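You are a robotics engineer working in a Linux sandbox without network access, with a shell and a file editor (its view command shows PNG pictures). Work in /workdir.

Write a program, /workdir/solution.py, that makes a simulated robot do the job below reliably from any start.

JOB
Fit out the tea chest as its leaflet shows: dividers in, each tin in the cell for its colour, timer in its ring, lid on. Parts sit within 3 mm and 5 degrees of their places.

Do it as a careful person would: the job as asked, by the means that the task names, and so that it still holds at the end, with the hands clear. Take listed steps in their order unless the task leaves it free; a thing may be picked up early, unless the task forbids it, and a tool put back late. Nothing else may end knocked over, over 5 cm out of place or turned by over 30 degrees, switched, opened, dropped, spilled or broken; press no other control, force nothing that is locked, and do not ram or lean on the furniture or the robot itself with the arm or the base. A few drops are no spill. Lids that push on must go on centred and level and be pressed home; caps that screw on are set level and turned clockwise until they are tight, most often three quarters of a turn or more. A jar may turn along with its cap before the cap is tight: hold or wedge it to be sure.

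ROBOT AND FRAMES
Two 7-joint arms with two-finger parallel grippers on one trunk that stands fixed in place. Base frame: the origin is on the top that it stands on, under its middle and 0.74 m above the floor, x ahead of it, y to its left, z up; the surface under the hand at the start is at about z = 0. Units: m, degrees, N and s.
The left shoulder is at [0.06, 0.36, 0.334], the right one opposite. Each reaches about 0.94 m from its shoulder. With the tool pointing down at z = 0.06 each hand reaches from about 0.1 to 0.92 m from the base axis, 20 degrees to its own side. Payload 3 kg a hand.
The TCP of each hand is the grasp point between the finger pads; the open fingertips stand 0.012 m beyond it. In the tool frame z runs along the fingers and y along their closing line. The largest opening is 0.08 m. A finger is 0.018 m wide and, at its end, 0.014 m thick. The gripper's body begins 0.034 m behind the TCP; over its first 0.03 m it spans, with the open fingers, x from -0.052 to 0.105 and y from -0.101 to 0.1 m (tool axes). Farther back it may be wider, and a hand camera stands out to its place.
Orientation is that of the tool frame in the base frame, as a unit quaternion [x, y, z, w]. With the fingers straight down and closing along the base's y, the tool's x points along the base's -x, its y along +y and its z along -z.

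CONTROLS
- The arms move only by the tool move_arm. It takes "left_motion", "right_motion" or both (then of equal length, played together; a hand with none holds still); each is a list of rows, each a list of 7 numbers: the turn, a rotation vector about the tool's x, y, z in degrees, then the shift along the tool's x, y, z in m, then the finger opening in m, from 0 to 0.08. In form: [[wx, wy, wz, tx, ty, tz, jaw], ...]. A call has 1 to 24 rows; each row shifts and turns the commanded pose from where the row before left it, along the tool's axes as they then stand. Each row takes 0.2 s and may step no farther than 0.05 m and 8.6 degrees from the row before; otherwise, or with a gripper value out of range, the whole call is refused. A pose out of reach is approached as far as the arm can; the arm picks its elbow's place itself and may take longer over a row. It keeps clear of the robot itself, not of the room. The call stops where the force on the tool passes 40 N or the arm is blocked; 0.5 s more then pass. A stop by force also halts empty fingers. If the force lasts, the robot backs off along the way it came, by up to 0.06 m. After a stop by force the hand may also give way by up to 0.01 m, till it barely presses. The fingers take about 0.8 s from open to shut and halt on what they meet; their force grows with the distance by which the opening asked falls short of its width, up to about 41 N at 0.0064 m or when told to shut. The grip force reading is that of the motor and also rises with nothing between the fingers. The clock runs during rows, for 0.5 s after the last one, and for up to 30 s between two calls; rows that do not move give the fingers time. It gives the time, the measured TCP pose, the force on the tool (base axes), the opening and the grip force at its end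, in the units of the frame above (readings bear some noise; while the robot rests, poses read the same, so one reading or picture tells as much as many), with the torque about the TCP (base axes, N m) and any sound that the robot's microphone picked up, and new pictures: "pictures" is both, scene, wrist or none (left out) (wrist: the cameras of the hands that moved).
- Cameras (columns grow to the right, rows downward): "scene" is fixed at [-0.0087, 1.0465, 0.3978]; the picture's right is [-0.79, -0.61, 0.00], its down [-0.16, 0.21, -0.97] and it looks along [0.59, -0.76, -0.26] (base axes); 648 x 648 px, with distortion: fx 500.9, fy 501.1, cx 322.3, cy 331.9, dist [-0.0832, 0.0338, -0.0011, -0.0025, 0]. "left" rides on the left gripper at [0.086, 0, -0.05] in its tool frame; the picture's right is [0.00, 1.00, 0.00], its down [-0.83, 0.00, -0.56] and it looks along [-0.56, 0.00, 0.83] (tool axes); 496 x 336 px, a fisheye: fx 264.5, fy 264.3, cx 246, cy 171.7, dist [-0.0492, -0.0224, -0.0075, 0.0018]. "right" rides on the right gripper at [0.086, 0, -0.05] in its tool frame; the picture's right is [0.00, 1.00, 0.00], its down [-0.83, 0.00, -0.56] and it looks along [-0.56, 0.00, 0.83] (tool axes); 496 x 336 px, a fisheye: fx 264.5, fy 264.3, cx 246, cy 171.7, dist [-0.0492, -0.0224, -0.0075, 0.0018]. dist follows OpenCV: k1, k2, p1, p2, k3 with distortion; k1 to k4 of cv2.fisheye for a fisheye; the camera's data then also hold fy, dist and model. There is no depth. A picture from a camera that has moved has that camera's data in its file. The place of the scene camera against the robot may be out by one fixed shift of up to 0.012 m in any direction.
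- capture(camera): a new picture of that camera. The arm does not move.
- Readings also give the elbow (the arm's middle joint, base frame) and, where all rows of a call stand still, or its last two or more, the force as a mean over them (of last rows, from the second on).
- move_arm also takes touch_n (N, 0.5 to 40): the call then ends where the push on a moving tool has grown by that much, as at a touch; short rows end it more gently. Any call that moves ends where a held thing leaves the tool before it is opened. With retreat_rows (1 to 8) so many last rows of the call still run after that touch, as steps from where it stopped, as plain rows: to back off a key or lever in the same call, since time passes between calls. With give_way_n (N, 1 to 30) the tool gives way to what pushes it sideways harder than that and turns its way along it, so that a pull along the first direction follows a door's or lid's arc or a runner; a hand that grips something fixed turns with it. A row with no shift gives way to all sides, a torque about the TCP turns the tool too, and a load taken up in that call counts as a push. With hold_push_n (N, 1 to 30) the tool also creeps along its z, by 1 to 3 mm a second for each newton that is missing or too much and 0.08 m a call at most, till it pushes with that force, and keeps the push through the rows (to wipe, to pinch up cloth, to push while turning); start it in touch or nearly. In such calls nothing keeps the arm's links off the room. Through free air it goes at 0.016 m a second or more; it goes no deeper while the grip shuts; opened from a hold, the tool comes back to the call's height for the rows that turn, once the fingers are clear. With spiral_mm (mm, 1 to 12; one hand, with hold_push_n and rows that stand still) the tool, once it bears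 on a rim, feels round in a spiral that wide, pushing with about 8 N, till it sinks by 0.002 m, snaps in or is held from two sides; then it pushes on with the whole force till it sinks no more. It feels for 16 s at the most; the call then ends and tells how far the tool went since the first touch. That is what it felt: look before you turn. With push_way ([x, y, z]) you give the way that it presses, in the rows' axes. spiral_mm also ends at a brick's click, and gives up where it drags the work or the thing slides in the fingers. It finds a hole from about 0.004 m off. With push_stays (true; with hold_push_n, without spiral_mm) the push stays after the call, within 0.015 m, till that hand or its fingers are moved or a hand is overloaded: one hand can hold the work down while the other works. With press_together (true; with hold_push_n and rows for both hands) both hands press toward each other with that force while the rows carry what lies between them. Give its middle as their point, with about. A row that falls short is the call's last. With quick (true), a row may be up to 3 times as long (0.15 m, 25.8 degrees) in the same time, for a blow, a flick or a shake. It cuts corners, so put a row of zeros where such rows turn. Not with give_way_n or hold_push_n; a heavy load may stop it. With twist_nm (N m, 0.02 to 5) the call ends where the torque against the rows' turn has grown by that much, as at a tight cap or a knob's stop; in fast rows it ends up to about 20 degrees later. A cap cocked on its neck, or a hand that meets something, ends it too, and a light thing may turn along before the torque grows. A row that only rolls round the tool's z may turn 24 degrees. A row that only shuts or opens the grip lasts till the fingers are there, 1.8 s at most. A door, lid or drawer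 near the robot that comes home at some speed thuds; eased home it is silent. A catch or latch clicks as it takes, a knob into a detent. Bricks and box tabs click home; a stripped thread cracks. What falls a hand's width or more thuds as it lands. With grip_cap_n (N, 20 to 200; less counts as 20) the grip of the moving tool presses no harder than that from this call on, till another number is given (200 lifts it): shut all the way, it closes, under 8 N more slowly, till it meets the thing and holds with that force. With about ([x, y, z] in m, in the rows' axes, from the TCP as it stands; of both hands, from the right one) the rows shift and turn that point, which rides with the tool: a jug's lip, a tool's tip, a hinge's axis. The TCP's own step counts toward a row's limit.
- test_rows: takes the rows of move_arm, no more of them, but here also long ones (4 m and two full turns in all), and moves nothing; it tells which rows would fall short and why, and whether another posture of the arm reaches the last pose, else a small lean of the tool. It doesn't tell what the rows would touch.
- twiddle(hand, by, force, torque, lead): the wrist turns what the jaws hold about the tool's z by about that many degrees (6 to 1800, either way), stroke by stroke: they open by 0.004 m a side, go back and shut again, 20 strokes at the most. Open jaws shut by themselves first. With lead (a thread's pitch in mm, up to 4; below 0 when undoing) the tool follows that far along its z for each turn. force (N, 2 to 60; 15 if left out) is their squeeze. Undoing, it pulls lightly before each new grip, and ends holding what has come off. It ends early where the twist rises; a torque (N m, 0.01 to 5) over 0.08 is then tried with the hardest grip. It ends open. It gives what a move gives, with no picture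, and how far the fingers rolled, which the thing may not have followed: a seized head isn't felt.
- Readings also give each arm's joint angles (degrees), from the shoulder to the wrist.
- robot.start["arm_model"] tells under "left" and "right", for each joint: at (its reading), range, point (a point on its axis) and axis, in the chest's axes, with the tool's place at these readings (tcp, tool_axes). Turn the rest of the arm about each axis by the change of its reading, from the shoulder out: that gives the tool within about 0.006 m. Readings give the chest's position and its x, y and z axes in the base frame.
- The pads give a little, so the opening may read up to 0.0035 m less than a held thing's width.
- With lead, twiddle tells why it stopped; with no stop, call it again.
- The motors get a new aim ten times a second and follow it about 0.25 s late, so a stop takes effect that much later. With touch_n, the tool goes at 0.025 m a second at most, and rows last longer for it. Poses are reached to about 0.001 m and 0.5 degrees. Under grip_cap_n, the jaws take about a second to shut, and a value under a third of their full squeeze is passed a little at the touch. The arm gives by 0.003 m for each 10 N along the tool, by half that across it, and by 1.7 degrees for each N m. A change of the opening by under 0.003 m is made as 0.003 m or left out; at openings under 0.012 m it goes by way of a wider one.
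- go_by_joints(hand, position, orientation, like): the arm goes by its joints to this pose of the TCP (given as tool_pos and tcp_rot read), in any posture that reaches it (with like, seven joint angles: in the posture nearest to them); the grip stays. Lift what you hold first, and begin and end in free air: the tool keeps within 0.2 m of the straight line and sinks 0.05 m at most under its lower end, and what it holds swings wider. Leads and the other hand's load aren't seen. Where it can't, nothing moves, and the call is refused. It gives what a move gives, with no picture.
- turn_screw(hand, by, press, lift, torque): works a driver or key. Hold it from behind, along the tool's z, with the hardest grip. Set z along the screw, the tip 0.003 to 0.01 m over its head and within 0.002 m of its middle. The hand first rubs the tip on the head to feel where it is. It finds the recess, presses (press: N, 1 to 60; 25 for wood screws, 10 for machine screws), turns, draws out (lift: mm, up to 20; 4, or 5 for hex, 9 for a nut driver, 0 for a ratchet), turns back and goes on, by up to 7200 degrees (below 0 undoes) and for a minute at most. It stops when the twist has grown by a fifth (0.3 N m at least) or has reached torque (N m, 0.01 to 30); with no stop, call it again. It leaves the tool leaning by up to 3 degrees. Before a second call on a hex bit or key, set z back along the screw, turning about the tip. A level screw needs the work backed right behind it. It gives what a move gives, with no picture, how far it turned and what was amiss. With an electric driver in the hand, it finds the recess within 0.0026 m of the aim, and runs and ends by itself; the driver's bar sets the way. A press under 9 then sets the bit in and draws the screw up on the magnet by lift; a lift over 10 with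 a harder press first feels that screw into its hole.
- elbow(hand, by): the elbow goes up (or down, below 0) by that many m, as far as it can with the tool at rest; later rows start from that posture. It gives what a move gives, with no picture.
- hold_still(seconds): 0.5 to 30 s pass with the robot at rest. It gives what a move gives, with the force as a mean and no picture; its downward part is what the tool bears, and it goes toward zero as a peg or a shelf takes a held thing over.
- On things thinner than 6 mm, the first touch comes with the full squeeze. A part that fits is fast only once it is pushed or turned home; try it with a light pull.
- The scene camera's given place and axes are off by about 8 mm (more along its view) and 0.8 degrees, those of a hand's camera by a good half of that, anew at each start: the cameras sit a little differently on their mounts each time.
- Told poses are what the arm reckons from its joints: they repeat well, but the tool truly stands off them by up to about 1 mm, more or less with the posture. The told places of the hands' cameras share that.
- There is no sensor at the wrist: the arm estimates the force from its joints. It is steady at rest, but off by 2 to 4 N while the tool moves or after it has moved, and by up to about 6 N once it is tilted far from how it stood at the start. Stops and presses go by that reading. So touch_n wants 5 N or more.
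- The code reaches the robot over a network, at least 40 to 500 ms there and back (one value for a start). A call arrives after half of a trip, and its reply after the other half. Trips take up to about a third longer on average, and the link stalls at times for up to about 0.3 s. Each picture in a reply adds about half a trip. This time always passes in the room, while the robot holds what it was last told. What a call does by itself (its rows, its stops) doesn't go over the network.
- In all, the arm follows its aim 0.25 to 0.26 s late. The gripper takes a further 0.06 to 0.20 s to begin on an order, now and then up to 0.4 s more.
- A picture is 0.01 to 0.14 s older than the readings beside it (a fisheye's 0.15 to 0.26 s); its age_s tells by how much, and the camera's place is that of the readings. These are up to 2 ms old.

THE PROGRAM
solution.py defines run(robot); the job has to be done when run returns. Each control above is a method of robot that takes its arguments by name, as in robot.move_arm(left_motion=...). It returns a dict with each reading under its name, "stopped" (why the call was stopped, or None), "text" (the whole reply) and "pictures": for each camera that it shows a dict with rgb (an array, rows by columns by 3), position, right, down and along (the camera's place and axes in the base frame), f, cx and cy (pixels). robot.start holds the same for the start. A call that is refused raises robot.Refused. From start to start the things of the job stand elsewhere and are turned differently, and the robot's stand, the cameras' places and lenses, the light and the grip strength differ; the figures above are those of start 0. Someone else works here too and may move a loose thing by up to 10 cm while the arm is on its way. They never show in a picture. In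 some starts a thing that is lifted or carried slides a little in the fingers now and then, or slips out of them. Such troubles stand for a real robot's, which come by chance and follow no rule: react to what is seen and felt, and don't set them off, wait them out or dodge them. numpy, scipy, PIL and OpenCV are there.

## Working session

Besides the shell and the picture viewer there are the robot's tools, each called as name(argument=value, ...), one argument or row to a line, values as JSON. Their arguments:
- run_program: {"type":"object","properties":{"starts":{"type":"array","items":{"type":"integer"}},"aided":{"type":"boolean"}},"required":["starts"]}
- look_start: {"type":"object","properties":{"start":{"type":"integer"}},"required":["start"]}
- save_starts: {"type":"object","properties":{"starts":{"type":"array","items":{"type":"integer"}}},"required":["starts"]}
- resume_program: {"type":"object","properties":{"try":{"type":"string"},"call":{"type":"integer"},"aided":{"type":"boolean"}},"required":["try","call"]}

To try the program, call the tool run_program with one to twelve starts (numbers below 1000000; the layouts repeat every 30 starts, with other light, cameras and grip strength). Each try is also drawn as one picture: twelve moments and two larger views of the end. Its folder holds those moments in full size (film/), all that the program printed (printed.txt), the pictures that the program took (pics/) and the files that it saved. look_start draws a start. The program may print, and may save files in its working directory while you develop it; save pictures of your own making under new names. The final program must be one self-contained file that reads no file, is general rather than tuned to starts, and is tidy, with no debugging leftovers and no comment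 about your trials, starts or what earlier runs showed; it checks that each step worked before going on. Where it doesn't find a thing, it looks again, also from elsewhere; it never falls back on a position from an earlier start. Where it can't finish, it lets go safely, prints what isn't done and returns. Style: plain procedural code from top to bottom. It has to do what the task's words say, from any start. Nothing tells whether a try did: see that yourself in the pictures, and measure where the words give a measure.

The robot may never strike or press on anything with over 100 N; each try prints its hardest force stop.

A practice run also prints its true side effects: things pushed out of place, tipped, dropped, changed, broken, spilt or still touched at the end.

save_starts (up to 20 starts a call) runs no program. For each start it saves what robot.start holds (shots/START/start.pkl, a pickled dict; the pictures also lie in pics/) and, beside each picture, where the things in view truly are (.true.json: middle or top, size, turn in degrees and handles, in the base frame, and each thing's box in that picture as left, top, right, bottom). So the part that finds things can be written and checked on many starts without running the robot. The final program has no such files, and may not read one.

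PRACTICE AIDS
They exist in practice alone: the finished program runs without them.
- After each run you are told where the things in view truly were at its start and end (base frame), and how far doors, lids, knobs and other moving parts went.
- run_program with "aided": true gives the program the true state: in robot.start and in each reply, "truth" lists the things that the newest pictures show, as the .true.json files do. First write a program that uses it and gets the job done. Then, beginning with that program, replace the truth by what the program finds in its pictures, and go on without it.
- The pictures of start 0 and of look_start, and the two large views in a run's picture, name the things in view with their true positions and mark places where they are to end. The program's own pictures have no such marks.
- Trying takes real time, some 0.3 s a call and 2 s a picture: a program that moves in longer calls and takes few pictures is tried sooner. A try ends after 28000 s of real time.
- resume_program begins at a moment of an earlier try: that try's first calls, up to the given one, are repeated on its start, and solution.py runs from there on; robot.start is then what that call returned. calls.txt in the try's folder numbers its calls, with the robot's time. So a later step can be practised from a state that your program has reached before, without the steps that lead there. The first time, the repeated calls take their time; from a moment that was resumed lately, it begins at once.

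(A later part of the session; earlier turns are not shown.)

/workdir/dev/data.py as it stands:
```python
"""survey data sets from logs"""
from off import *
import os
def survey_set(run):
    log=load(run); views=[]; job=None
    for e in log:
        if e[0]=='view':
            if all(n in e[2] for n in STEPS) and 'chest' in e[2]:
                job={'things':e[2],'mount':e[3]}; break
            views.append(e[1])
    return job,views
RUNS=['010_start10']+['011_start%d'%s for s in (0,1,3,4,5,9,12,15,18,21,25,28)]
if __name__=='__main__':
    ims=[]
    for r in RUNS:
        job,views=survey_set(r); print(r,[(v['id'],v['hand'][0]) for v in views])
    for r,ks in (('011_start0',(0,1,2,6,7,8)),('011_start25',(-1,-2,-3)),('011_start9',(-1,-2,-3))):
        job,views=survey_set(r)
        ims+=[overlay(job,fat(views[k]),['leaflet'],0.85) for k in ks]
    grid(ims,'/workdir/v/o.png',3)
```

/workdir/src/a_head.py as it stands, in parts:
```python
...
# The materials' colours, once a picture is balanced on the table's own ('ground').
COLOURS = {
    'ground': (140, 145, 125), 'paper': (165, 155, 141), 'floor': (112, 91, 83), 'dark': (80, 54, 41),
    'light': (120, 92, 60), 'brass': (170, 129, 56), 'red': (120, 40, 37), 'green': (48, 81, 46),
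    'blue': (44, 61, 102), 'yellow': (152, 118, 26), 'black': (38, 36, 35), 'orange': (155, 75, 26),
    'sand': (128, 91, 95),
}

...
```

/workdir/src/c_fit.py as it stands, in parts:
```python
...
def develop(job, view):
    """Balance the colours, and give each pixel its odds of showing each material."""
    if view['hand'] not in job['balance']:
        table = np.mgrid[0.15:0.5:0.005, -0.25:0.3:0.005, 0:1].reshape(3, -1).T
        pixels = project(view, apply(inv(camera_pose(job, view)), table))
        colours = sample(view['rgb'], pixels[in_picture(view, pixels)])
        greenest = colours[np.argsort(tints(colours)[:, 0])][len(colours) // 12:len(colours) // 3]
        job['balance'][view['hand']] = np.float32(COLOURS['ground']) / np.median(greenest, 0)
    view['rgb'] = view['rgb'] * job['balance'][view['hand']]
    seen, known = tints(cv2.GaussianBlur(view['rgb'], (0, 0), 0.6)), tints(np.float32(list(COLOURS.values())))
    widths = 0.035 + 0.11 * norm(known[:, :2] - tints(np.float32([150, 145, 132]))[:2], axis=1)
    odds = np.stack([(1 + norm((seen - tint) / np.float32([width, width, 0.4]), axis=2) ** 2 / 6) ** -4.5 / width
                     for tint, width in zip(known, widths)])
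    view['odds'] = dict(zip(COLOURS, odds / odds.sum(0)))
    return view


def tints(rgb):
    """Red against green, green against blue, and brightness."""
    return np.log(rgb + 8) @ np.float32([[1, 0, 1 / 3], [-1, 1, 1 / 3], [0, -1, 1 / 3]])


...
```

View /workdir/v/o.png

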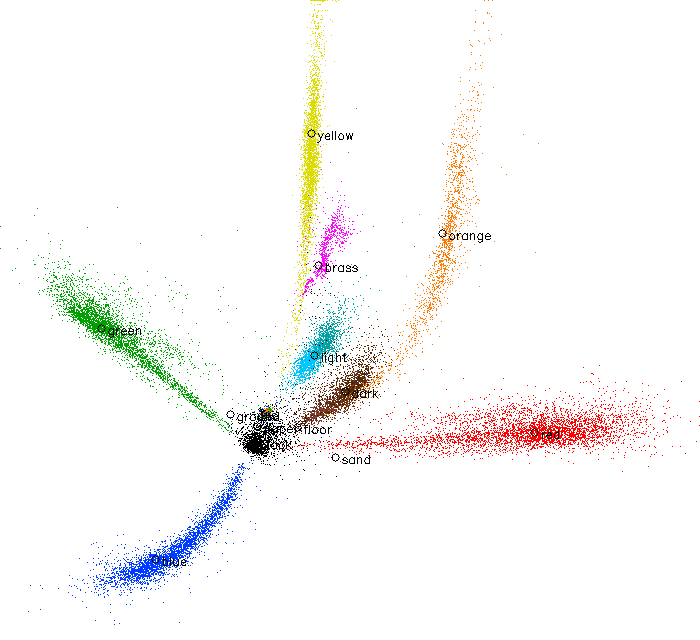

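```bash
cd /workdir && python - <<'P'
s=open('src/c_fit.py').read()
a=s.index("    seen, known = tints("); b=s.index("def tints")
s=s[:a]+'''    seen, odds = tints(cv2.GaussianBlur(view['rgb'], (0, 0), 0.6)), dict.fromkeys(COLOURS, 0)
    for (material, colour), (glare, weight) in itertools.product(COLOURS.items(), ((0, 1), (0.022, 0.4), (0.065, 0.15))):
        tint = tints(255 * ((np.float32(colour) / 255) ** 2.2 + glare) ** (1 / 2.2))
        width = 0.035 + 0.09 * float(norm(tint[:2] - (0.035, 0.09)))
        distance = np.square(seen - tint) @ np.float32([width, width, 0.35]) ** -2
        odds[material] += weight / width * (1 + distance / 6) ** -4.5
    total = sum(odds.values())
    view['odds'] = {material: each / total for material, each in odds.items()}
    return view


'''+s[b:]
open('src/c_fit.py','w').write(s)
s=open('src/a_head.py').read()
a=s.index('COLOURS = {'); b=s.index('}\n',a)+2
s=s[:a]+'''COLOURS = {
    'ground': (140, 145, 125), 'paper': (165, 155, 141), 'floor': (112, 91, 83), 'dark': (76, 49, 36),
    'light': (112, 84, 52), 'brass': (160, 118, 46), 'sand': (128, 91, 95), 'red': (118, 36, 33),
    'green': (42, 80, 40), 'blue': (40, 59, 102), 'yellow': (152, 118, 26), 'black': (38, 36, 35), 'orange': (155, 73, 22),
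}
'''+s[b:]
open('src/a_head.py','w').write(s)
P
cd dev; python /tmp/a.py | grep "fill\|start" | cut -c1-18,44- | pr -3 -t -w 150;  (OMP_NUM_THREADS=1 python tsearch.py 0 7 > /tmp/1.txt 2>&1 & OMP_NUM_THREADS=1 python tsearch.py 7 13 > /tmp/2.txt 2>&1; wait; cat /tmp/1.txt /tmp/2.txt)
```

```text
start10						     black ti z0.0475 fill 0.71 spill 0.04	       red tin	z0.0473 fill 0.93 spill 0.11
   red tin  z0.0476 fill 0.96 spill 0.08	     orange t z0.0472 fill 0.58 spill 0.07	       green ti z0.0475 fill 0.95 spill 0.05
   green ti z0.0478 fill 0.98 spill 0.07	     timer    z0.0455 fill 0.85 spill 0.01	       blue tin z0.0474 fill 0.88 spill 0.04
   blue tin z0.0477 fill 0.89 spill 0.06	  start18					    start25
   yellow t z0.0473 fill 0.99 spill 0.14	     red tin  z0.0471 fill 0.97 spill 0.05	       red tin	z0.0471 fill 0.96 spill 0.08
   black ti z0.0475 fill 0.83 spill 0.03	     green ti z0.0479 fill 0.98 spill 0.07	    start9
   orange t z0.0475 fill 0.71 spill 0.05	     blue tin z0.0470 fill 0.97 spill 0.06	       red tin	z0.0471 fill 0.63 spill 0.07
start0						     yellow t z0.0781 fill 0.80 spill 0.61	       green ti z0.1235 fill 0.26 spill 0.31
   red tin  z0.0479 fill 0.94 spill 0.06	     black ti z0.0672 fill 0.83 spill 0.37	       blue tin z0.0914 fill 0.46 spill 0.51
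   green ti z0.0479 fill 0.94 spill 0.03	     orange t z0.1107 fill 0.49 spill 0.57	    start3
   blue tin z0.0898 fill 0.83 spill 0.63	     timer    z0.0456 fill 0.83 spill 0.03	       red tin	z0.0472 fill 0.57 spill 0.08
   yellow t z0.0476 fill 0.98 spill 0.13	  start28					       green ti z0.0964 fill 0.42 spill 0.43
start10 che(6,0,0) 0.91 lea(5,0,0) 0.68 red 0.98 gre 0.94 blu(4,0,2) 0.72 yel 0.87 bla 0.90 ora 0.85 lid 0.83 lon 0.89 fir 0.90 sec 0.93 tim 0.82 21s
start0 che(3,1,0) 0.86 lea(5,0,0) 0.75 red 0.92 gre 0.89 blu 0.91 yel 0.72 bla 0.91 ora 0.92 lid 0.77 lon 0.86 fir 0.94 sec 0.86 tim 0.60 22s
start1 che(4,0,0) 0.89 lea(5,0,0) 0.67 red 0.87 gre 0.96 blu(1,2,0) 0.86 yel 0.85 bla 0.96 ora 0.95 lid 0.83 lon 0.84 fir 0.94 sec 0.86 tim 0.78 23s
start3 che(4,0,1) 0.89 lea(5,0,0) 0.70 red 0.92 gre 0.88 blu 0.98 yel 0.83 bla 0.84 ora 0.93 lid 0.81 lon 0.88 fir 0.88 sec 0.81 tim 0.75 22s
start4 che(8,0,0) 0.80 lea(5,0,0) 0.69 red 0.91 gre 0.78 blu 0.94 yel 0.90 bla 0.93 ora 0.88 lid 0.75 lon 0.87 fir 0.89 sec 0.95 tim 0.73 19s
start5 che(5,0,0) 0.85 lea(4,0,0) 0.68 red 0.88 gre 0.93 blu 0.97 yel 0.80 bla 0.93 ora 0.90 lid 0.78 lon 0.87 fir 0.93 sec 0.86 tim 0.70 20s
start9 che(8,0,0) 0.93 lea(4,0,0) 0.68 red 0.98 gre 0.86 blu 0.96 yel(1,2,1) 0.86 bla 0.97 ora 0.92 lid 0.78 lon 0.87 fir(7,0,0) 0.83 sec 0.85 tim 0.69 18s
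start12 che 0.92 lea(5,1,0) 0.75 red 0.96 gre 0.90 blu 0.97 yel 0.83 bla 1.00 ora 0.83 lid 0.86 lon 0.86 fir 0.86 sec(8,0,0) 0.80 tim 0.73 22s
start15 che 0.86 lea(4,1,0) 0.75 red 0.95 gre 0.98 blu 0.94 yel 0.91 bla 0.98 ora 0.95 lid 0.78 lon 0.85 fir 0.92 sec 0.88 tim 0.70 22s
start18 che(5,0,0) 0.87 lea(4,0,0) 0.77 red 0.90 gre 0.84 blu 0.93 yel 0.82 bla 0.95 ora 0.89 lid 0.79 lon 0.86 fir 0.88 sec 0.86 tim 0.76 22s
start21 che(3,0,0) 0.85 lea(3,1,0) 0.77 red 0.98 gre 0.91 blu 0.94 yel 0.79 bla 0.93 ora 0.90 lid 0.78 lon 0.84 fir 0.91 sec 0.82 tim 0.68 20s
start25 che(7,0,0) 0.84 lea(5,0,0) 0.72 red 0.96 gre 0.92 blu 0.95 yel(4,2,6) 0.81 bla 1.00 ora 0.77 lid 0.80 lon 0.89 fir 0.88 sec 0.89 tim 0.71 20s
start28 che(9,0,0) 0.89 lea(4,0,0) 0.77 red 0.95 gre 0.94 blu 0.98 yel 0.86 bla 0.95 ora 0.91 lid 0.79 lon 0.87 fir 0.91 sec 0.90 tim:NO[(38, 0.53), (51, 0.51)] 20s
```

```bash
cd /workdir && grep -B6 -A4 "left the tool" runs/011_start25/printed.txt | cut -c1-330; grep -n "" runs/011_start25/calls.txt | tail -n 8 | cut -c1-200; grep -l "left the tool" runs/*/printed.txt
```

```text
239 > pick_up left green tin t=310 real 500
241  plan_grasp s0 [62. 10. -0.] open 0.052
244  fit [244] green tin 153 0.88 d(-0.8 -0.2 -0.4 | -0.1 0.0 -0.0) 
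246  fit [246] green tin 188 0.90 d(-0.0 -0.3 -0.2 | -0.2 0.3 -0.0) 
248  set_jaw 0.0000 -> 0.0331 44.7 N
249 > set_in left green tin t=324 real 519
252    !! move_arm stopped in row 4 (left hand): the held thing left the tool; the commanded pose is now the measured one {} [-0.6, -0.5, 0.0] [0.3033, 0.498, 0.1737] 0.0
252   move short left by (422.2 -18.0 51.1 | -146.5 18.7 5.8) joints [-46.6, -27.6, 17.8, 170.2, 18.4, 46.6, 15.9]
252  travel FAILED left (344.8 75.0 149.2 | 93.2 -10.2 179.9)
252 set_in FAILED
not done: green tin
245:245 318.2 s move_arm
246:246 318.3 s capture
247:247 320.7 s move_arm
248:248 322.3 s move_arm
249:249 324.1 s move_arm
250:250 324.3 s test_rows
251:251 324.5 s test_rows
252:252 325.6 s move_arm
runs/011_start25/printed.txt
```

```bash
cd /workdir && ls -la . src dev && wc -l src/* && cat src/a_head.py src/b_shapes.py
```

```text
.:
total 80
drwxr-xr-x  9 agent agent  4096 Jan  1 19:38 .
drwxr-xr-x 22 root  root   4096 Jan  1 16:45 ..
drwxr-xr-x  2 agent agent  4096 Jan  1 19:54 dev
drwxr-xr-x  2 agent agent  4096 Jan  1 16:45 pics
drwxr-xr-x 23 agent agent  4096 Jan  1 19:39 runs
drwxr-xr-x 32 agent agent  4096 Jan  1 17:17 shots
-rw-r--r--  1 agent agent 39858 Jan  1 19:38 solution.py
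drwxr-xr-x  2 agent agent  4096 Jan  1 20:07 src
drwxr-xr-x  3 agent agent  4096 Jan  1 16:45 start0
drwxr-xr-x  2 agent agent  4096 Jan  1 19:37 v

dev:
total 120
drwxr-xr-x 2 agent agent  4096 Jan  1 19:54 .
drwxr-xr-x 9 agent agent  4096 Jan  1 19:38 ..
-rwxr-xr-x 1 agent agent   411 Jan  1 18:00 build.sh
-rw-r--r-- 1 agent agent   816 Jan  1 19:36 chest_track.py
-rw-r--r-- 1 agent agent  2015 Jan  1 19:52 colours.py
-rw-r--r-- 1 agent agent   793 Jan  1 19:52 data.py
-rw-r--r-- 1 agent agent  5173 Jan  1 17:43 geo.py
-rw-r--r-- 1 agent agent  2366 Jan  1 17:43 geo_chest.py
-rw-r--r-- 1 agent agent  1394 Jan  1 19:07 geo_chest2.py
-rw-r--r-- 1 agent agent  2174 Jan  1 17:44 geo_parts.py
-rw-r--r-- 1 agent agent  1699 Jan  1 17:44 geo_tin.py
-rw-r--r-- 1 agent agent  4380 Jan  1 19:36 hook_log.py
-rw-r--r-- 1 agent agent  1859 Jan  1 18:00 hook_probe.py
-rw-r--r-- 1 agent agent  2097 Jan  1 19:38 hook_probe2.py
-rw-r--r-- 1 agent agent   893 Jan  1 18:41 hook_truth.py
-rw-r--r-- 1 agent agent 17249 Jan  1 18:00 lay_data.py
-rw-r--r-- 1 agent agent  1219 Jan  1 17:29 layouts.py
-rw-r--r-- 1 agent agent  2625 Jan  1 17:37 motion.py
-rw-r--r-- 1 agent agent  3021 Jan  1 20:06 off.py
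-rw-r--r-- 1 agent agent   630 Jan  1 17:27 sheet.py
-rwxr-xr-x 1 agent agent   314 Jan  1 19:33 tr.sh
-rw-r--r-- 1 agent agent  1568 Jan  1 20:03 tsearch.py
-rw-r--r-- 1 agent agent  6991 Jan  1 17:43 vis0.py

src:
total 72
drwxr-xr-x 2 agent agent  4096 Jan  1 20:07 .
drwxr-xr-x 9 agent agent  4096 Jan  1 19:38 ..
-rw-r--r-- 1 agent agent  2936 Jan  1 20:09 a_head.py
-rw-r--r-- 1 agent agent  6693 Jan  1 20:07 b_shapes.py
-rw-r--r-- 1 agent agent 12990 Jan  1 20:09 c_fit.py
-rw-r--r-- 1 agent agent  6094 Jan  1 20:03 d_search.py
-rw-r--r-- 1 agent agent  4819 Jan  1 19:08 e_arms.py
-rw-r--r-- 1 agent agent  5763 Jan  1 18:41 f_plan.py
-rw-r--r-- 1 agent agent  1720 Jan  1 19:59 g_look.py
-rw-r--r-- 1 agent agent  4740 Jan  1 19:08 h_work.py
   90 src/a_head.py
  126 src/b_shapes.py
  227 src/c_fit.py
  109 src/d_search.py
  101 src/e_arms.py
  104 src/f_plan.py
   39 src/g_look.py
  109 src/h_work.py
  905 total
"""Fit out the tea chest as its leaflet shows: dividers, tins, timer, lid.

Each thing is modelled as a few convex solids. The hand cameras find it by its
colours and then fit the model's edges to the pictures. A part is fitted again
in the hand, together with the chest, just before it is set in.

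Poses are 4 x 4 matrices in metres; the models' measures are in millimetres.
"""
import itertools

import cv2
import numpy as np
from numpy.linalg import inv, norm
from scipy.spatial import ConvexHull
from scipy.spatial.transform import Rotation

MM = 0.001
HANDS = ('left', 'right')
OTHER = {'left': 'right', 'right': 'left'}
SIDE = {'left': 1, 'right': -1}

# The leaflet's steps in their order: each part and its seat (x, y, z) in the
# chest's frame, where x runs toward the ring and y toward the back.
STEPS = {
    'long divider': (0, 0, 10),
    'first short divider': (-30.1, 0, 10),
    'second short divider': (30.1, 0, 10),
    'red tin': (-60.2, 30.1, 10),
    'green tin': (0, 30.1, 10),
    'blue tin': (60.2, 30.1, 10),
    'yellow tin': (-60.2, -30.1, 10),
    'black tin': (0, -30.1, 10),
    'orange tin': (60.2, -30.1, 10),
    'timer': (124.1, 0, 10),
    'lid': (0, 0, 54),
}
TINS = [name for name in STEPS if name.endswith('tin')]

# The materials' colours, once a picture is balanced on the table's own ('ground').
COLOURS = {
    'ground': (140, 145, 125), 'paper': (165, 155, 141), 'floor': (112, 91, 83), 'dark': (76, 49, 36),
    'light': (112, 84, 52), 'brass': (160, 118, 46), 'sand': (128, 91, 95), 'red': (118, 36, 33),
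    'green': (42, 80, 40), 'blue': (40, 59, 102), 'yellow': (152, 118, 26), 'black': (38, 36, 35), 'orange': (155, 73, 22),
}


# ---------------------------------------------------------------- geometry

def frame(position=(0, 0, 0), yaw=0.0, pitch=0.0, roll=0.0):
    pose = np.eye(4)
    pose[:3, :3] = Rotation.from_euler('ZYX', [yaw, pitch, roll], degrees=True).as_matrix()
    pose[:3, 3] = position
    return pose


def twist(six):
    """The pose for a shift and a rotation vector."""
    pose = np.eye(4)
    pose[:3, :3] = Rotation.from_rotvec(six[3:]).as_matrix()
    pose[:3, 3] = six[:3]
    return pose


def untwist(pose):
    return np.concatenate([pose[:3, 3], Rotation.from_matrix(pose[:3, :3]).as_rotvec()])


def apply(pose, points):
    return points @ pose[:3, :3].T + pose[:3, 3]


def shifted(pose, x=0.0, y=0.0, z=0.0):
    moved = pose.copy()
    moved[:3, 3] += (x, y, z)
    return moved


def apart(one, other):
    """The distance (m) and the angle (degrees) between two poses."""
    six = untwist(inv(one) @ other)
    return norm(six[:3]), np.degrees(norm(six[3:]))


def heading(pose):
    return np.degrees(np.arctan2(pose[1, 0], pose[0, 0]))


def spread(shift_mm, turn_degrees):
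    """Standard deviations for the six parts of a twist."""
    return np.concatenate([np.broadcast_to(shift_mm, 3) * MM, np.radians(np.broadcast_to(turn_degrees, 3))])
# ------------------------------------------------------------------ models

def solid(corners_mm, material):
    """A convex solid. Edges of the material 'unsure' are never measured."""
    corners = np.array(corners_mm, float) * MM
    hull = ConvexHull(corners)
    planes, face = np.unique(np.round(hull.equations, 6) + 0.0, axis=0, return_inverse=True)
    face = face.ravel()
    edges = np.array([(*np.delete(triangle, k), face[i], face[j])
                      for i, triangle in enumerate(hull.simplices)
                      for k, j in enumerate(hull.neighbors[i]) if i < j and face[i] != face[j]])
    wire = np.vstack([np.linspace(corners[a], corners[b], 2 + int(norm(corners[a] - corners[b]) / 0.005))
                      for a, b in edges[:, :2]])
    _, distinct = np.unique(np.round(wire / 0.003), axis=0, return_index=True)
    middle = (corners.min(0) + corners.max(0)) / 2
    return {'corners': corners, 'planes': planes, 'edges': edges, 'wire': wire[distinct], 'material': material,
            'middle': middle, 'radius': norm(corners - middle, axis=1).max()}


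def box(xs, ys, zs):
    return list(itertools.product(xs, ys, zs))


def lathe(profile, sides=24):
    """Corners of a round body from its (radius, height) pairs."""
    grown = 2 / (1 + np.cos(np.pi / sides))
    return [(grown * radius * np.cos(angle), grown * radius * np.sin(angle), z)
            for radius, z in profile for angle in np.arange(sides) * 2 * np.pi / sides]


def chest_model():
    solids = [solid(box((-97.45, 97.45), (-67.55, 67.55), (2, 10)), 'dark'),
              solid(box((97.45, 145), (-30.1, 30.1), (2, 9.7)), 'dark'),
              solid(box((-22, 22), (-68, -67.5), (17, 47)), 'unsure')]
    for side in (-1, 1):
        solids.append(solid(box((-97.45, 97.45), (side * 61.1, side * 67.55), (2.1, 53.9)), 'dark'))
        solids.append(solid(box((side * 91.1, side * 97.45), (-61.1, 61.1), (2.1, 53.9)), 'dark'))
        for span in ((-90.2, -32.8), (-27.4, 27.4), (32.8, 90.2)):
            solids.append(solid(box(span, (side * 58.25, side * 61), (10, 61.3)), 'light'))
        for span in ((-60.2, -2.7), (2.7, 60.2)):
            solids.append(solid(box((side * 88.25, side * 91), span, (10, 61.3)), 'light'))
    ring = ((15.2, 9.7), (16.7, 9.7), (16.7, 22.6), (15.95, 23.1), (15.2, 22.6))
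    for angles in np.radians([(start, start + 18) for start in range(0, 360, 18)]):
        solids.append(solid([(124.1 + r * np.cos(a), r * np.sin(a), z) for a in angles for r, z in ring], 'brass'))
    return solids


def divider_model(pieces, clips):
    """From its pieces (x span, z span); the tray's clips hide its foot at two places."""
    solids = []
    for span, (low, high) in pieces:
        solids.append(solid(box(span, (-2, 2), (low, min(high, 46.7))), 'light'))
        if high > 46.7:
            solids.append(solid(box(span, (-2, 2), (46.7, high)), 'dark'))
    return solids + [solid(box((x - 9, x + 9), (-2.2, 2.2), (0, 16)), 'unsure') for x in (-clips, clips)]


def tin_model(colour):
    bulges = [np.array(way) / norm(way) * 3.5 + 22.5 for way in box((0, 1), (0, 1), (0, 1))[1:-1]]
    body = [np.multiply(signs, bulge + (1, 1, 0)) + (0, 0, 26)
            for signs in box((-1, 1), (-1, 1), (-1, 1)) for bulge in bulges]
    solids = [solid(body, colour), solid(lathe([(17, 55.5), (17, 72), (16, 73)]), colour),
              solid(lathe([(17, 52), (17, 55.5)]), 'unsure')]
    for face in ((-27.1, -27), (27, 27.1)):
        solids += [solid(box((-20, 20), face, (21, 35)), 'paper'), solid(box(face, (-20, 20), (21, 35)), 'paper')]
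    return solids


def lid_model():
    return [solid(box((-97.3, 97.3), (-67.3, 67.3), (0, 37)), 'dark'),
            solid(lathe([(14, 54), (14, 58), (12, 60)]), 'brass'),
            solid(lathe([(14, 37), (14, 54)]), 'unsure')]


def timer_model():
    """Two caps and the sand; the glass between them hardly shows."""
    return [solid(lathe([(13, 64), (13, 69), (12, 70)]), 'brass'),
            solid(lathe([(12, 0), (13, 1), (13, 6)]), 'brass'),
            solid(lathe([(11, 6), (11, 10)]), 'unsure'),
            solid(lathe([(7, 10), (8.5, 14), (7.7, 18), (3.5, 24)]), 'sand')]


def leaflet_model():
    """A leaning board with its two large dark prints, given by their corners across and up the board."""
    prints = ([(41, 13), (41, 80), (140, 80), (140, 13)], [(-149, 28), (-135, 85), (-67, 72), (-62, 44), (-80, 14)])
    return [solid([(x, y, z) for x in (-210, 210) for y, z in ((-96, 0), (97, 0), (97, 265), (90, 265))], 'ground'),
            *(solid([(x, y + 0.575 * up, 0.819 * up) for x, up in corners for y in (-96.5, -93)], 'dark') for corners in prints)]


def hand_model(opening):
    """The fingers come first, then the body, the camera and the wrist."""
    solids = []
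    for side in (-1, 1):
        tip, knuckle = side * (opening / MM / 2 + np.array([(0, 14.5), (0, 28)]))
        solids.append(solid(box((-9.5, 9.5), tip, (-11, 12.5)), 'unsure'))
        solids.append(solid(box((-10, 10), tip, (-10,)) + box((-12, 12), knuckle, (-38,)), 'unsure'))
    return solids + HAND_BODY


HAND_BODY = [solid(box((-32, 32), (-102, 102), (-105, -35)), 'unsure'),
             solid(box((-53, -30), (-45, 45), (-85, -42)), 'unsure'),
             solid(box((30, 106), (-25, 25), (-85, -34)), 'unsure'),
             solid(lathe([(50, -100), (60, -200), (60, -290)], 12), 'unsure')]
LONG_PIECES = [((-91, 91), (0, 25)), ((-91, -32.7), (25, 50)), ((-27.5, 27.5), (25, 50)), ((32.7, 91), (25, 50))]
SHORT_PIECES = [((-60.8, 60.8), (25, 50)), ((-60.8, -2.6), (0, 25)), ((2.6, 60.8), (0, 25))]
MODELS = {
    'chest': chest_model(),
    'long divider': divider_model(LONG_PIECES, 55),
    'first short divider': divider_model(SHORT_PIECES, 36),
    'second short divider': divider_model(SHORT_PIECES, 36),
    **{name: tin_model(name.split()[0]) for name in TINS},
    'timer': timer_model(),
    'lid': lid_model(),
    'leaflet': leaflet_model(),
}
# Coarser shapes, for keeping clear of things.
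BULK = {
    **{name: [solid(np.vstack([part['corners'] for part in solids]) / MM, 'unsure')] for name, solids in MODELS.items()},
    **{name: [solid(box((-27, 27), (-27, 27), (0, 52)), 'unsure'), solid(lathe([(17, 52), (17, 73)], 16), 'unsure')]
       for name in TINS},
    'lid': [MODELS['lid'][0], solid(lathe([(14, 37), (14, 60)], 16), 'unsure')],
    'chest': [solid(box(xs, ys, (0, top)), 'unsure') for xs, ys, top in (
        ((-97.4, 97.4), (-67.4, 67.4), 10), ((97.4, 145), (-30, 30), 10), ((107, 141), (-17, 17), 23.5),
        ((-97.4, -88.4), (-67.4, 67.4), 62), ((88.4, 97.4), (-67.4, 67.4), 62),
        ((-97.4, 97.4), (-67.4, -58.4), 62), ((-97.4, 97.4), (58.4, 67.4), 62))],
}
```

```bash
cd /workdir && cat src/c_fit.py src/d_search.py
```

```text
# ---------------------------------------------------------------- pictures

def tool_pose(job, hand):
    reading = job['reading']
    pose = frame(reading[hand + '_tool_pos'])
    pose[:3, :3] = Rotation.from_quat(reading[hand + '_tcp_rot']).as_matrix()
    return pose


def where(job, name, view=None):
    """A thing's pose in the base frame; it may ride on a hand or on the chest."""
    thing = job['things'][name]
    if thing['on'] in HANDS:
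        return (view['tools'][thing['on']] if view else tool_pose(job, thing['on'])) @ thing['pose']
    return where(job, 'chest') @ thing['pose'] if thing['on'] == 'chest' else thing['pose']


def note(job, name, pose, on=None):
    """Keep a thing's base-frame pose, relative to what it rides on."""
    carrier = np.eye(4) if on is None else where(job, on) if on == 'chest' else tool_pose(job, on)
    job['things'][name] = {'pose': inv(carrier) @ pose, 'on': on}


def photograph(job, hand):
    """A picture from a hand at rest, with all that is needed to measure in it."""
    picture = job['robot'].capture(camera=hand)['pictures'][hand]
    u, _, vt = np.linalg.svd(np.column_stack([picture['right'], picture['down'], picture['along']]))
    told = frame(picture['position'])
    told[:3, :3] = u @ vt
    angles = np.linspace(0, 1.3, 600)
    radii = angles * np.polyval([*picture['dist'][::-1], 1], angles ** 2)
    view = {'hand': hand, 'told': told, 'sway': np.eye(4), 'rgb': picture['rgb'].astype(np.float32),
            'focal': np.array([picture['f'], picture['fy']]), 'centre': np.array([picture['cx'], picture['cy']]),
            'angles': angles, 'radii': radii, 'tools': {each: tool_pose(job, each) for each in HANDS},
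            'hands': {each: hand_model(job['reading'][each + '_gripper_width']) for each in HANDS}}
    return develop(job, view)


def develop(job, view):
    """Balance the colours, and give each pixel its odds of showing each material."""
    if view['hand'] not in job['balance']:
        table = np.mgrid[0.15:0.5:0.005, -0.25:0.3:0.005, 0:1].reshape(3, -1).T
        pixels = project(view, apply(inv(camera_pose(job, view)), table))
        colours = sample(view['rgb'], pixels[in_picture(view, pixels)])
        greenest = colours[np.argsort(tints(colours)[:, 0])][len(colours) // 12:len(colours) // 3]
        job['balance'][view['hand']] = np.float32(COLOURS['ground']) / np.median(greenest, 0)
    view['rgb'] = view['rgb'] * job['balance'][view['hand']]
    seen, odds = tints(cv2.GaussianBlur(view['rgb'], (0, 0), 0.6)), dict.fromkeys(COLOURS, 0)
    for (material, colour), (glare, weight) in itertools.product(COLOURS.items(), ((0, 1), (0.022, 0.4), (0.065, 0.15))):
        tint = tints(255 * ((np.float32(colour) / 255) ** 2.2 + glare) ** (1 / 2.2))
        width = 0.035 + 0.09 * float(norm(tint[:2] - (0.035, 0.09)))
        distance = np.square(seen - tint) @ np.float32([width, width, 0.35]) ** -2
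        odds[material] += weight / width * (1 + distance / 6) ** -4.5
    total = sum(odds.values())
    view['odds'] = {material: each / total for material, each in odds.items()}
    return view


def tints(rgb):
    """Red against green, green against blue, and brightness."""
    return np.log(rgb + 8) @ np.float32([[1, 0, 1 / 3], [-1, 1, 1 / 3], [0, -1, 1 / 3]])


def camera_pose(job, view):
    return view['told'] @ job['mount'][view['hand']] @ view['sway']


def project(view, points):
    """Pixels for points in the camera's frame."""
    across = np.hypot(points[..., 0], points[..., 1]) + 1e-12
    radius = np.interp(np.arctan2(across, points[..., 2]), view['angles'], view['radii'], right=9.0)
    return points[..., :2] * (radius / across)[..., None] * view['focal'] + view['centre']


def rays(view, pixels):
    offset = (pixels - view['centre']) / view['focal']
    radius = norm(offset, axis=-1, keepdims=True) + 1e-12
    angle = np.interp(radius, view['radii'], view['angles'])
    return np.concatenate([offset * np.sin(angle) / radius, np.cos(angle)], -1)


def in_picture(view, pixels, margin=5):
    size = np.array(view['rgb'].shape[1::-1])
    return (np.all((pixels > margin) & (pixels < size - 1 - margin), -1)
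            & (norm((pixels - view['centre']) / view['focal'], axis=-1) < 0.9))


def sample(image, pixels):
    grid = pixels.reshape(len(pixels), -1, 2).astype(np.float32)
    values = cv2.remap(image, grid[..., 0], grid[..., 1], cv2.INTER_LINEAR, borderMode=cv2.BORDER_REPLICATE)
    return values.reshape(*pixels.shape[:-1], *image.shape[2:])


def scene(job, view, without=None):
    """The hands and the known things, each as (pose in the camera's frame, solids)."""
    to_camera = inv(camera_pose(job, view))
    return ([(to_camera @ view['tools'][hand], view['hands'][hand]) for hand in HANDS]
            + [(to_camera @ where(job, name, view), MODELS[name]) for name in job['things'] if name != without])


def cast(bodies, directions):
    """For each ray from the camera the number of the first solid that it meets, or -1."""
    nearest, met = np.full(len(directions), np.inf), np.full(len(directions), -1)
    number = -1
    for pose, solids in bodies:
        eye, ways = inv(pose)[:3, 3], directions @ pose[:3, :3]
        for part in solids:
            number += 1
            toward = part['middle'] - eye
            along = ways @ toward
            close = np.flatnonzero((toward @ toward - along ** 2 < part['radius'] ** 2) & (along > -part['radius']))
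            if len(close):
                slope = ways[close] @ part['planes'][:, :3].T
                reach = -(part['planes'] @ [*eye, 1]) / np.where(np.abs(slope) < 1e-12, 1e-12, slope)
                enter = np.where(slope < 0, reach, -np.inf).max(1)
                leave = np.where(slope >= 0, reach, np.inf).min(1)
                hit = (enter < leave) & (enter > 0) & (enter < nearest[close])
                nearest[close[hit]], met[close[hit]] = enter[hit], number
    return met


# ------------------------------------------------------------ fitting edges

def rim_points(view, pose, solids):
    """Points every three pixels along the solids' silhouettes: place, outward way, tangent, solid's number."""
    eye, found = inv(pose)[:3, 3], [np.empty((0, 10))]
    for number, part in enumerate(solids):
        facing = part['planes'] @ [*eye, 1] > 0
        edges = part['edges'][facing[part['edges'][:, 2]] != facing[part['edges'][:, 3]]]
        if len(edges):
            starts, ends = part['corners'][edges[:, 0]], part['corners'][edges[:, 1]]
            outward = np.cross(starts - eye, ends - eye)
            lengths = norm(outward, axis=1) / norm(starts - eye, axis=1) / norm(ends - eye, axis=1) * view['focal'][0]
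            stations = np.arange(1.5, lengths.sum() - 1e-6, 3.0)
            k = np.searchsorted(np.cumsum(lengths), stations)
            points = ends[k] + (starts - ends)[k] * ((np.cumsum(lengths)[k] - stations) / lengths[k])[:, None]
            outward = outward[k] * np.sign(np.sum(outward[k] * (points - part['middle']), 1))[:, None]
            found.append(np.column_stack([points, outward, (ends - starts)[k], np.full(len(k), number)]))
    found = np.vstack(found)
    return found[:, :3], found[:, 3:6], found[:, 6:9], found[:, 9]


def outline(job, view, name):
    """The points of a thing's edges that this view shows between two different materials."""
    pose = inv(camera_pose(job, view)) @ where(job, name, view)
    points, outward, tangents, owners = rim_points(view, pose, MODELS[name])
    pixels = project(view, apply(pose, points))
    along, out = (project(view, apply(pose, points + 1e-4 * way / (norm(way, axis=1, keepdims=True) + 1e-15))) - pixels
                  for way in (tangents, outward))
    along /= norm(along, axis=1, keepdims=True) + 1e-12
    normals = along[:, ::-1] * (1, -1)
    normals *= np.sign(np.sum(normals * out, 1))[:, None]
    shown = np.flatnonzero(in_picture(view, pixels))
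    probes = np.stack([(pixels + a * normals + b * along)[shown]
                       for size, b in ((0.4, 0), (2.2, 0), (1, 2), (1, -2)) for a in (-size, size)], 1)
    bodies = [(pose, MODELS[name])] + scene(job, view, without=name)
    met = cast(bodies, rays(view, probes).reshape(-1, 3)).reshape(-1, 8)
    materials = np.array([part['material'] for _, solids in bodies for part in solids] + ['ground'])[met]
    clean = ((met[:, 0] == owners[shown]) & (materials[:, 0] != materials[:, 1]) & np.all(materials != 'unsure', 1)
             & np.all(materials[:, 0::2] == materials[:, :1], 1) & np.all(materials[:, 1::2] == materials[:, 1:2], 1))
    colours = np.log(np.array([[COLOURS[each] for each in pair] for pair in materials[clean, :2]]).reshape(-1, 2, 3) + 12.0)
    contrast = colours[:, 1] - colours[:, 0]
    contrast -= 0.7 * contrast.mean(1, keepdims=True)
    keep = shown[clean]
    return {'pose': pose, 'points': points[keep], 'pixels': pixels[keep], 'normals': normals[keep],
            'contrast': contrast / norm(contrast, axis=1, keepdims=True)}


def measure(view, edge, reach):
    """How far along its normal each edge point lies from the edge in the picture, and how strong that is."""
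    normals, rows = edge['normals'], np.arange(len(edge['normals']))
    stations = np.arange(-reach - 3, reach + 3.01, 0.5)
    line = edge['pixels'][:, None] + stations[:, None] * normals[:, None]
    profile = sum(sample(view['rgb'], line + k * (normals[:, ::-1] * (1, -1))[:, None]) for k in (-1, 0, 1)) / 3
    level = np.einsum('nrc,nc->nr', np.log(profile + 12), edge['contrast'])
    rise, stations = (level[:, 4:] - level[:, :-4])[:, 4:-4], stations[6:-6]
    best = np.argmax(rise * np.exp(-0.5 * (stations / (0.9 * reach)) ** 2), 1)
    # Blur acts on linear light, so the edge's middle is found there.
    window = (profile[rows[:, None], best[:, None] + np.arange(13)] / 255) ** 2.2
    level = np.einsum('nrc,nc->nr', window, window[:, 9:12].mean(1) - window[:, 1:4].mean(1))
    slope = level[:, 2:] - level[:, :-2]
    peak = np.argmax(slope[:, 2:-2], 1) + 2
    weight = np.maximum(slope - 0.45 * slope[rows, peak][:, None], 0) * (np.abs(np.arange(11) - peak[:, None]) <= 4)
    return stations[best] + 0.5 * (weight @ (np.arange(11) - 5)) / (weight.sum(1) + 1e-12), rise[rows, best]


def fit(job, views, freedom, reaches=(5, 3, 2), calibrate=False):
    """Move the things named in freedom, each within its spread, till their edges lie on those in the views.

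    Returns for each the number of its edge points in view and the share of them that the pictures bear out.
    """
    things = job['things']
    slots = [(things[name], 'pose', things[name]['pose'], loose) for name, loose in freedom.items()]
    slots += [(view, 'sway', np.eye(4), job['slack'][view['hand']] if view['hand'] == views[0]['hand'] else spread(2, 0.2))
              for view in views]
    if calibrate:
        slots.append((job['mount'], views[0]['hand'], np.eye(4), spread(4, 0.6)))
    stiffness = np.concatenate([slot[3] for slot in slots]) ** -2.0
    for reach in reaches:
        blocks, offsets, owners = [np.empty((0, 6 * len(slots)))], [[]], [[]]
        for (v, view), (t, name) in itertools.product(enumerate(views), enumerate(freedom)):
            edge = outline(job, view, name)
            if len(edge['points']):
                offset, strength = measure(view, edge, reach)
                seen = apply(edge['pose'], edge['points'])
                gradient = np.column_stack([np.sum((project(view, seen + 1e-5 * axis) - edge['pixels']) * edge['normals'], 1)
                                            for axis in np.eye(3)]) / 1e-5
                own = gradient @ edge['pose'][:3, :3]
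                block = np.zeros((len(seen), len(slots), 6))
                block[:, t] = np.hstack([own, np.cross(edge['points'], own)])
                block[:, len(freedom) + v] = -np.hstack([gradient, np.cross(seen, gradient)])
                if calibrate:
                    block[:, -1] = block[:, len(freedom) + v]
                blocks.append(block.reshape(len(seen), -1))
                offsets.append(np.where(strength > 0.1, offset, 1e3))
                owners.append(np.full(len(seen), t))
        jacobian, offsets, owners = np.vstack(blocks), np.concatenate(offsets), np.concatenate(owners)
        strayed = np.concatenate([untwist(inv(expected) @ holder[key]) for holder, key, expected, _ in slots])
        step = np.zeros(len(strayed))
        for width in np.geomspace(reach, max(0.5, reach / 6), 8):
            weighted = jacobian.T / (1 + ((offsets - jacobian @ step) / width) ** 2) ** 2
            step = np.linalg.solve(weighted @ jacobian + np.diag(stiffness), weighted @ offsets - stiffness * strayed)
        for (holder, key, _, _), six in zip(slots, step.reshape(-1, 6)):
            holder[key] = holder[key] @ twist(six)
    borne_out = np.abs(offsets - jacobian @ step) < 0.8
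    return {name: (np.sum(owners == t), np.sum(borne_out[owners == t]) / max(1, np.sum(owners == t)))
            for t, name in enumerate(freedom)}
# ---------------------------------------------------------- finding things

CELL = 0.003
TABLE = np.moveaxis(np.mgrid[0.03:0.76:CELL, -0.72:0.8:CELL], 0, -1)
STANDING = spread((4, 4, 0.7), (0.3, 0.3, 4))
TILTED = spread((4, 4, 3), (4, 4, 5))


def looks(name):
    """The materials that a thing's pixels are taken for; glare makes yellow and brass alike."""
    if name in ('timer', 'yellow tin'):
        return ['brass', 'yellow']
    return [name.split()[0]] if name in TINS else ['dark'] if name in ('lid', 'leaflet') else ['dark', 'light']


def attitudes(name):
    """The ways a thing can rest on a top, each with the turn after which it looks the same."""
    if 'divider' in name:
        return [(np.eye(4), 180), (frame((0, 0.025, 0.002), roll=90), 360)]
    if name in TINS:
        return [(np.eye(4), 90), (frame((0, 0.036, 0.027), roll=90), 360)]
    if name == 'timer':
        return [(np.eye(4), 1), (frame((0, 0.035, 0.013), roll=90), 180)]
    return [(np.eye(4), 180 if name == 'lid' else 360)]


def evidence(job, view, name):
    """For each pixel the odds of the thing's colours, and how far no known thing accounts for the pixel."""
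    height, width = view['rgb'].shape[:2]
    pixels = np.moveaxis(np.mgrid[0:height:2, 0:width:2][::-1], 0, -1) + 0.5
    bodies = scene(job, view, without=name)
    materials = np.array(['unsure' if solids is MODELS['leaflet'] else part['material'] for _, solids in bodies for part in solids] + [''])
    shown = materials[cast(bodies, rays(view, pixels).reshape(-1, 3))].reshape(pixels.shape[:2])
    free = cv2.erode(np.float32(in_picture(view, pixels) & ~np.isin(shown, ['unsure', *looks(name)])), np.ones((3, 3)))
    free, shown = (each.repeat(2, 0).repeat(2, 1)[:height, :width] for each in (free, shown))
    free = free * (1 - sum(odds * (shown == material) for material, odds in view['odds'].items()))
    return np.float32(np.dstack([free * cv2.dilate(sum(view['odds'][material] for material in looks(name)), np.ones((2, 2))), free]))


def hull(job, views, images, level):
    """How surely each place over the table, at this height, has a thing's colours in all views."""
    total = 0
    for view, image in zip(views, images):
        pixels = project(view, apply(inv(camera_pose(job, view)), np.dstack([TABLE, np.full(TABLE.shape[:2], level)])))
        total = total + cv2.remap(image, np.float32(pixels), None, cv2.INTER_LINEAR)
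    return np.float32((total[..., 0] / np.maximum(total[..., 1], 1.5)) ** 2)


def candidates(job, views, images, name, attitude, symmetry):
    """The poses in this attitude at which the thing fills its hull best: (score, pose), the best first."""
    solids = [part for part in MODELS[name] if part['material'] in looks(name)]
    corners = apply(attitude, np.vstack([part['corners'] for part in solids]))
    half = int(norm(corners[:, :2], axis=1).max() / CELL) + 6
    plane = np.moveaxis(np.mgrid[-half:half + 1, -half:half + 1], 0, -1) * CELL
    levels = np.linspace(0.002, corners[:, 2].max() - 0.002, 5 if corners[:, 2].max() > 0.01 else 1)
    layers = []
    for level in levels:
        points = apply(inv(attitude), np.dstack([plane, np.full(plane.shape[:2], level)]))
        inside = np.float32(np.any([np.all(points @ part['planes'][:, :3].T + part['planes'][:, 3] < 0.0005, -1) for part in solids], 0))
        shell = cv2.dilate(inside, np.ones((9, 9))) - cv2.dilate(inside, np.ones((3, 3)))
        if inside.any():
            layers.append((hull(job, views, images, level + 0.002), inside / inside.sum() - shell / shell.sum()))
    filled = np.argwhere(sum(layer[0] for layer in layers) > 0.1 * len(layers))
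    if not len(filled):
        return []
    window = tuple(slice(max(0, low - half), high + half) for low, high in zip(filled.min(0), filled.max(0)))
    yaws = np.linspace(0, symmetry, int(symmetry * half / 110) + 1, endpoint=False)
    scores = np.array([sum(cv2.filter2D(layer[window], -1, cv2.warpAffine(shape, cv2.getRotationMatrix2D((half, half), yaw, 1), shape.shape))
                           for layer, shape in layers) for yaw in yaws]) / len(layers)
    places, found = np.dstack([TABLE[window], np.full(scores.shape[1:], 0.002)]), []
    while len(found) < 6 and scores.max() > max(0.05, 0.4 * found[0][0] if found else 0):
        k, i, j = np.unravel_index(np.argmax(scores), scores.shape)
        pose = frame(places[i, j], yaws[k])
        found.append((scores[k, i, j], pose @ attitude))
        near = np.all(np.abs(apply(inv(pose), places)[..., :2]) < 0.008 + 0.7 * np.abs(corners[:, :2]).max(0), -1)
        for alike in np.flatnonzero(np.abs((yaws - yaws[k] + symmetry / 2) % symmetry - symmetry / 2) < 20):
            scores[alike][near] = 0
    return [pose for _, pose in found]


def confirmed(result):
    count, share = result
    return count >= 25 and share >= 0.55


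def best_fit(job, views, name, poses, loose, reaches=(9, 6, 3, 2)):
    """Fit a thing from each of these poses and keep the fit that the pictures bear out best."""
    thing, best = job['things'][name], (-np.inf, (0, 0), job['things'][name]['pose'])
    for pose in poses:
        thing['pose'] = pose
        count, share = fit(job, views, {name: loose}, reaches)[name]
        if count * (share - 0.5) > best[0]:
            best = (count * (share - 0.5), (count, share), thing['pose'])
    thing['pose'] = best[2]
    return best[1]


def search(job, views, name):
    """Find a thing anywhere on the table in these views. Tells whether it is there; else it is forgotten."""
    job['things'].pop(name, None)
    images = [evidence(job, view, name) for view in views]
    others = [(where(job, other), BULK[other]) for other in job['things']]
    for attitude, symmetry in attitudes(name):
        poses = [pose for pose in candidates(job, views, images, name, attitude, symmetry) if gap(pose, BULK[name], others) > -0.012]
        note(job, name, np.eye(4))
        if confirmed(best_fit(job, views, name, poses, TILTED if name in TINS else spread((8, 8, 2), (0.5, 0.5, 5)))):
            return True
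        del job['things'][name]
    return False
```

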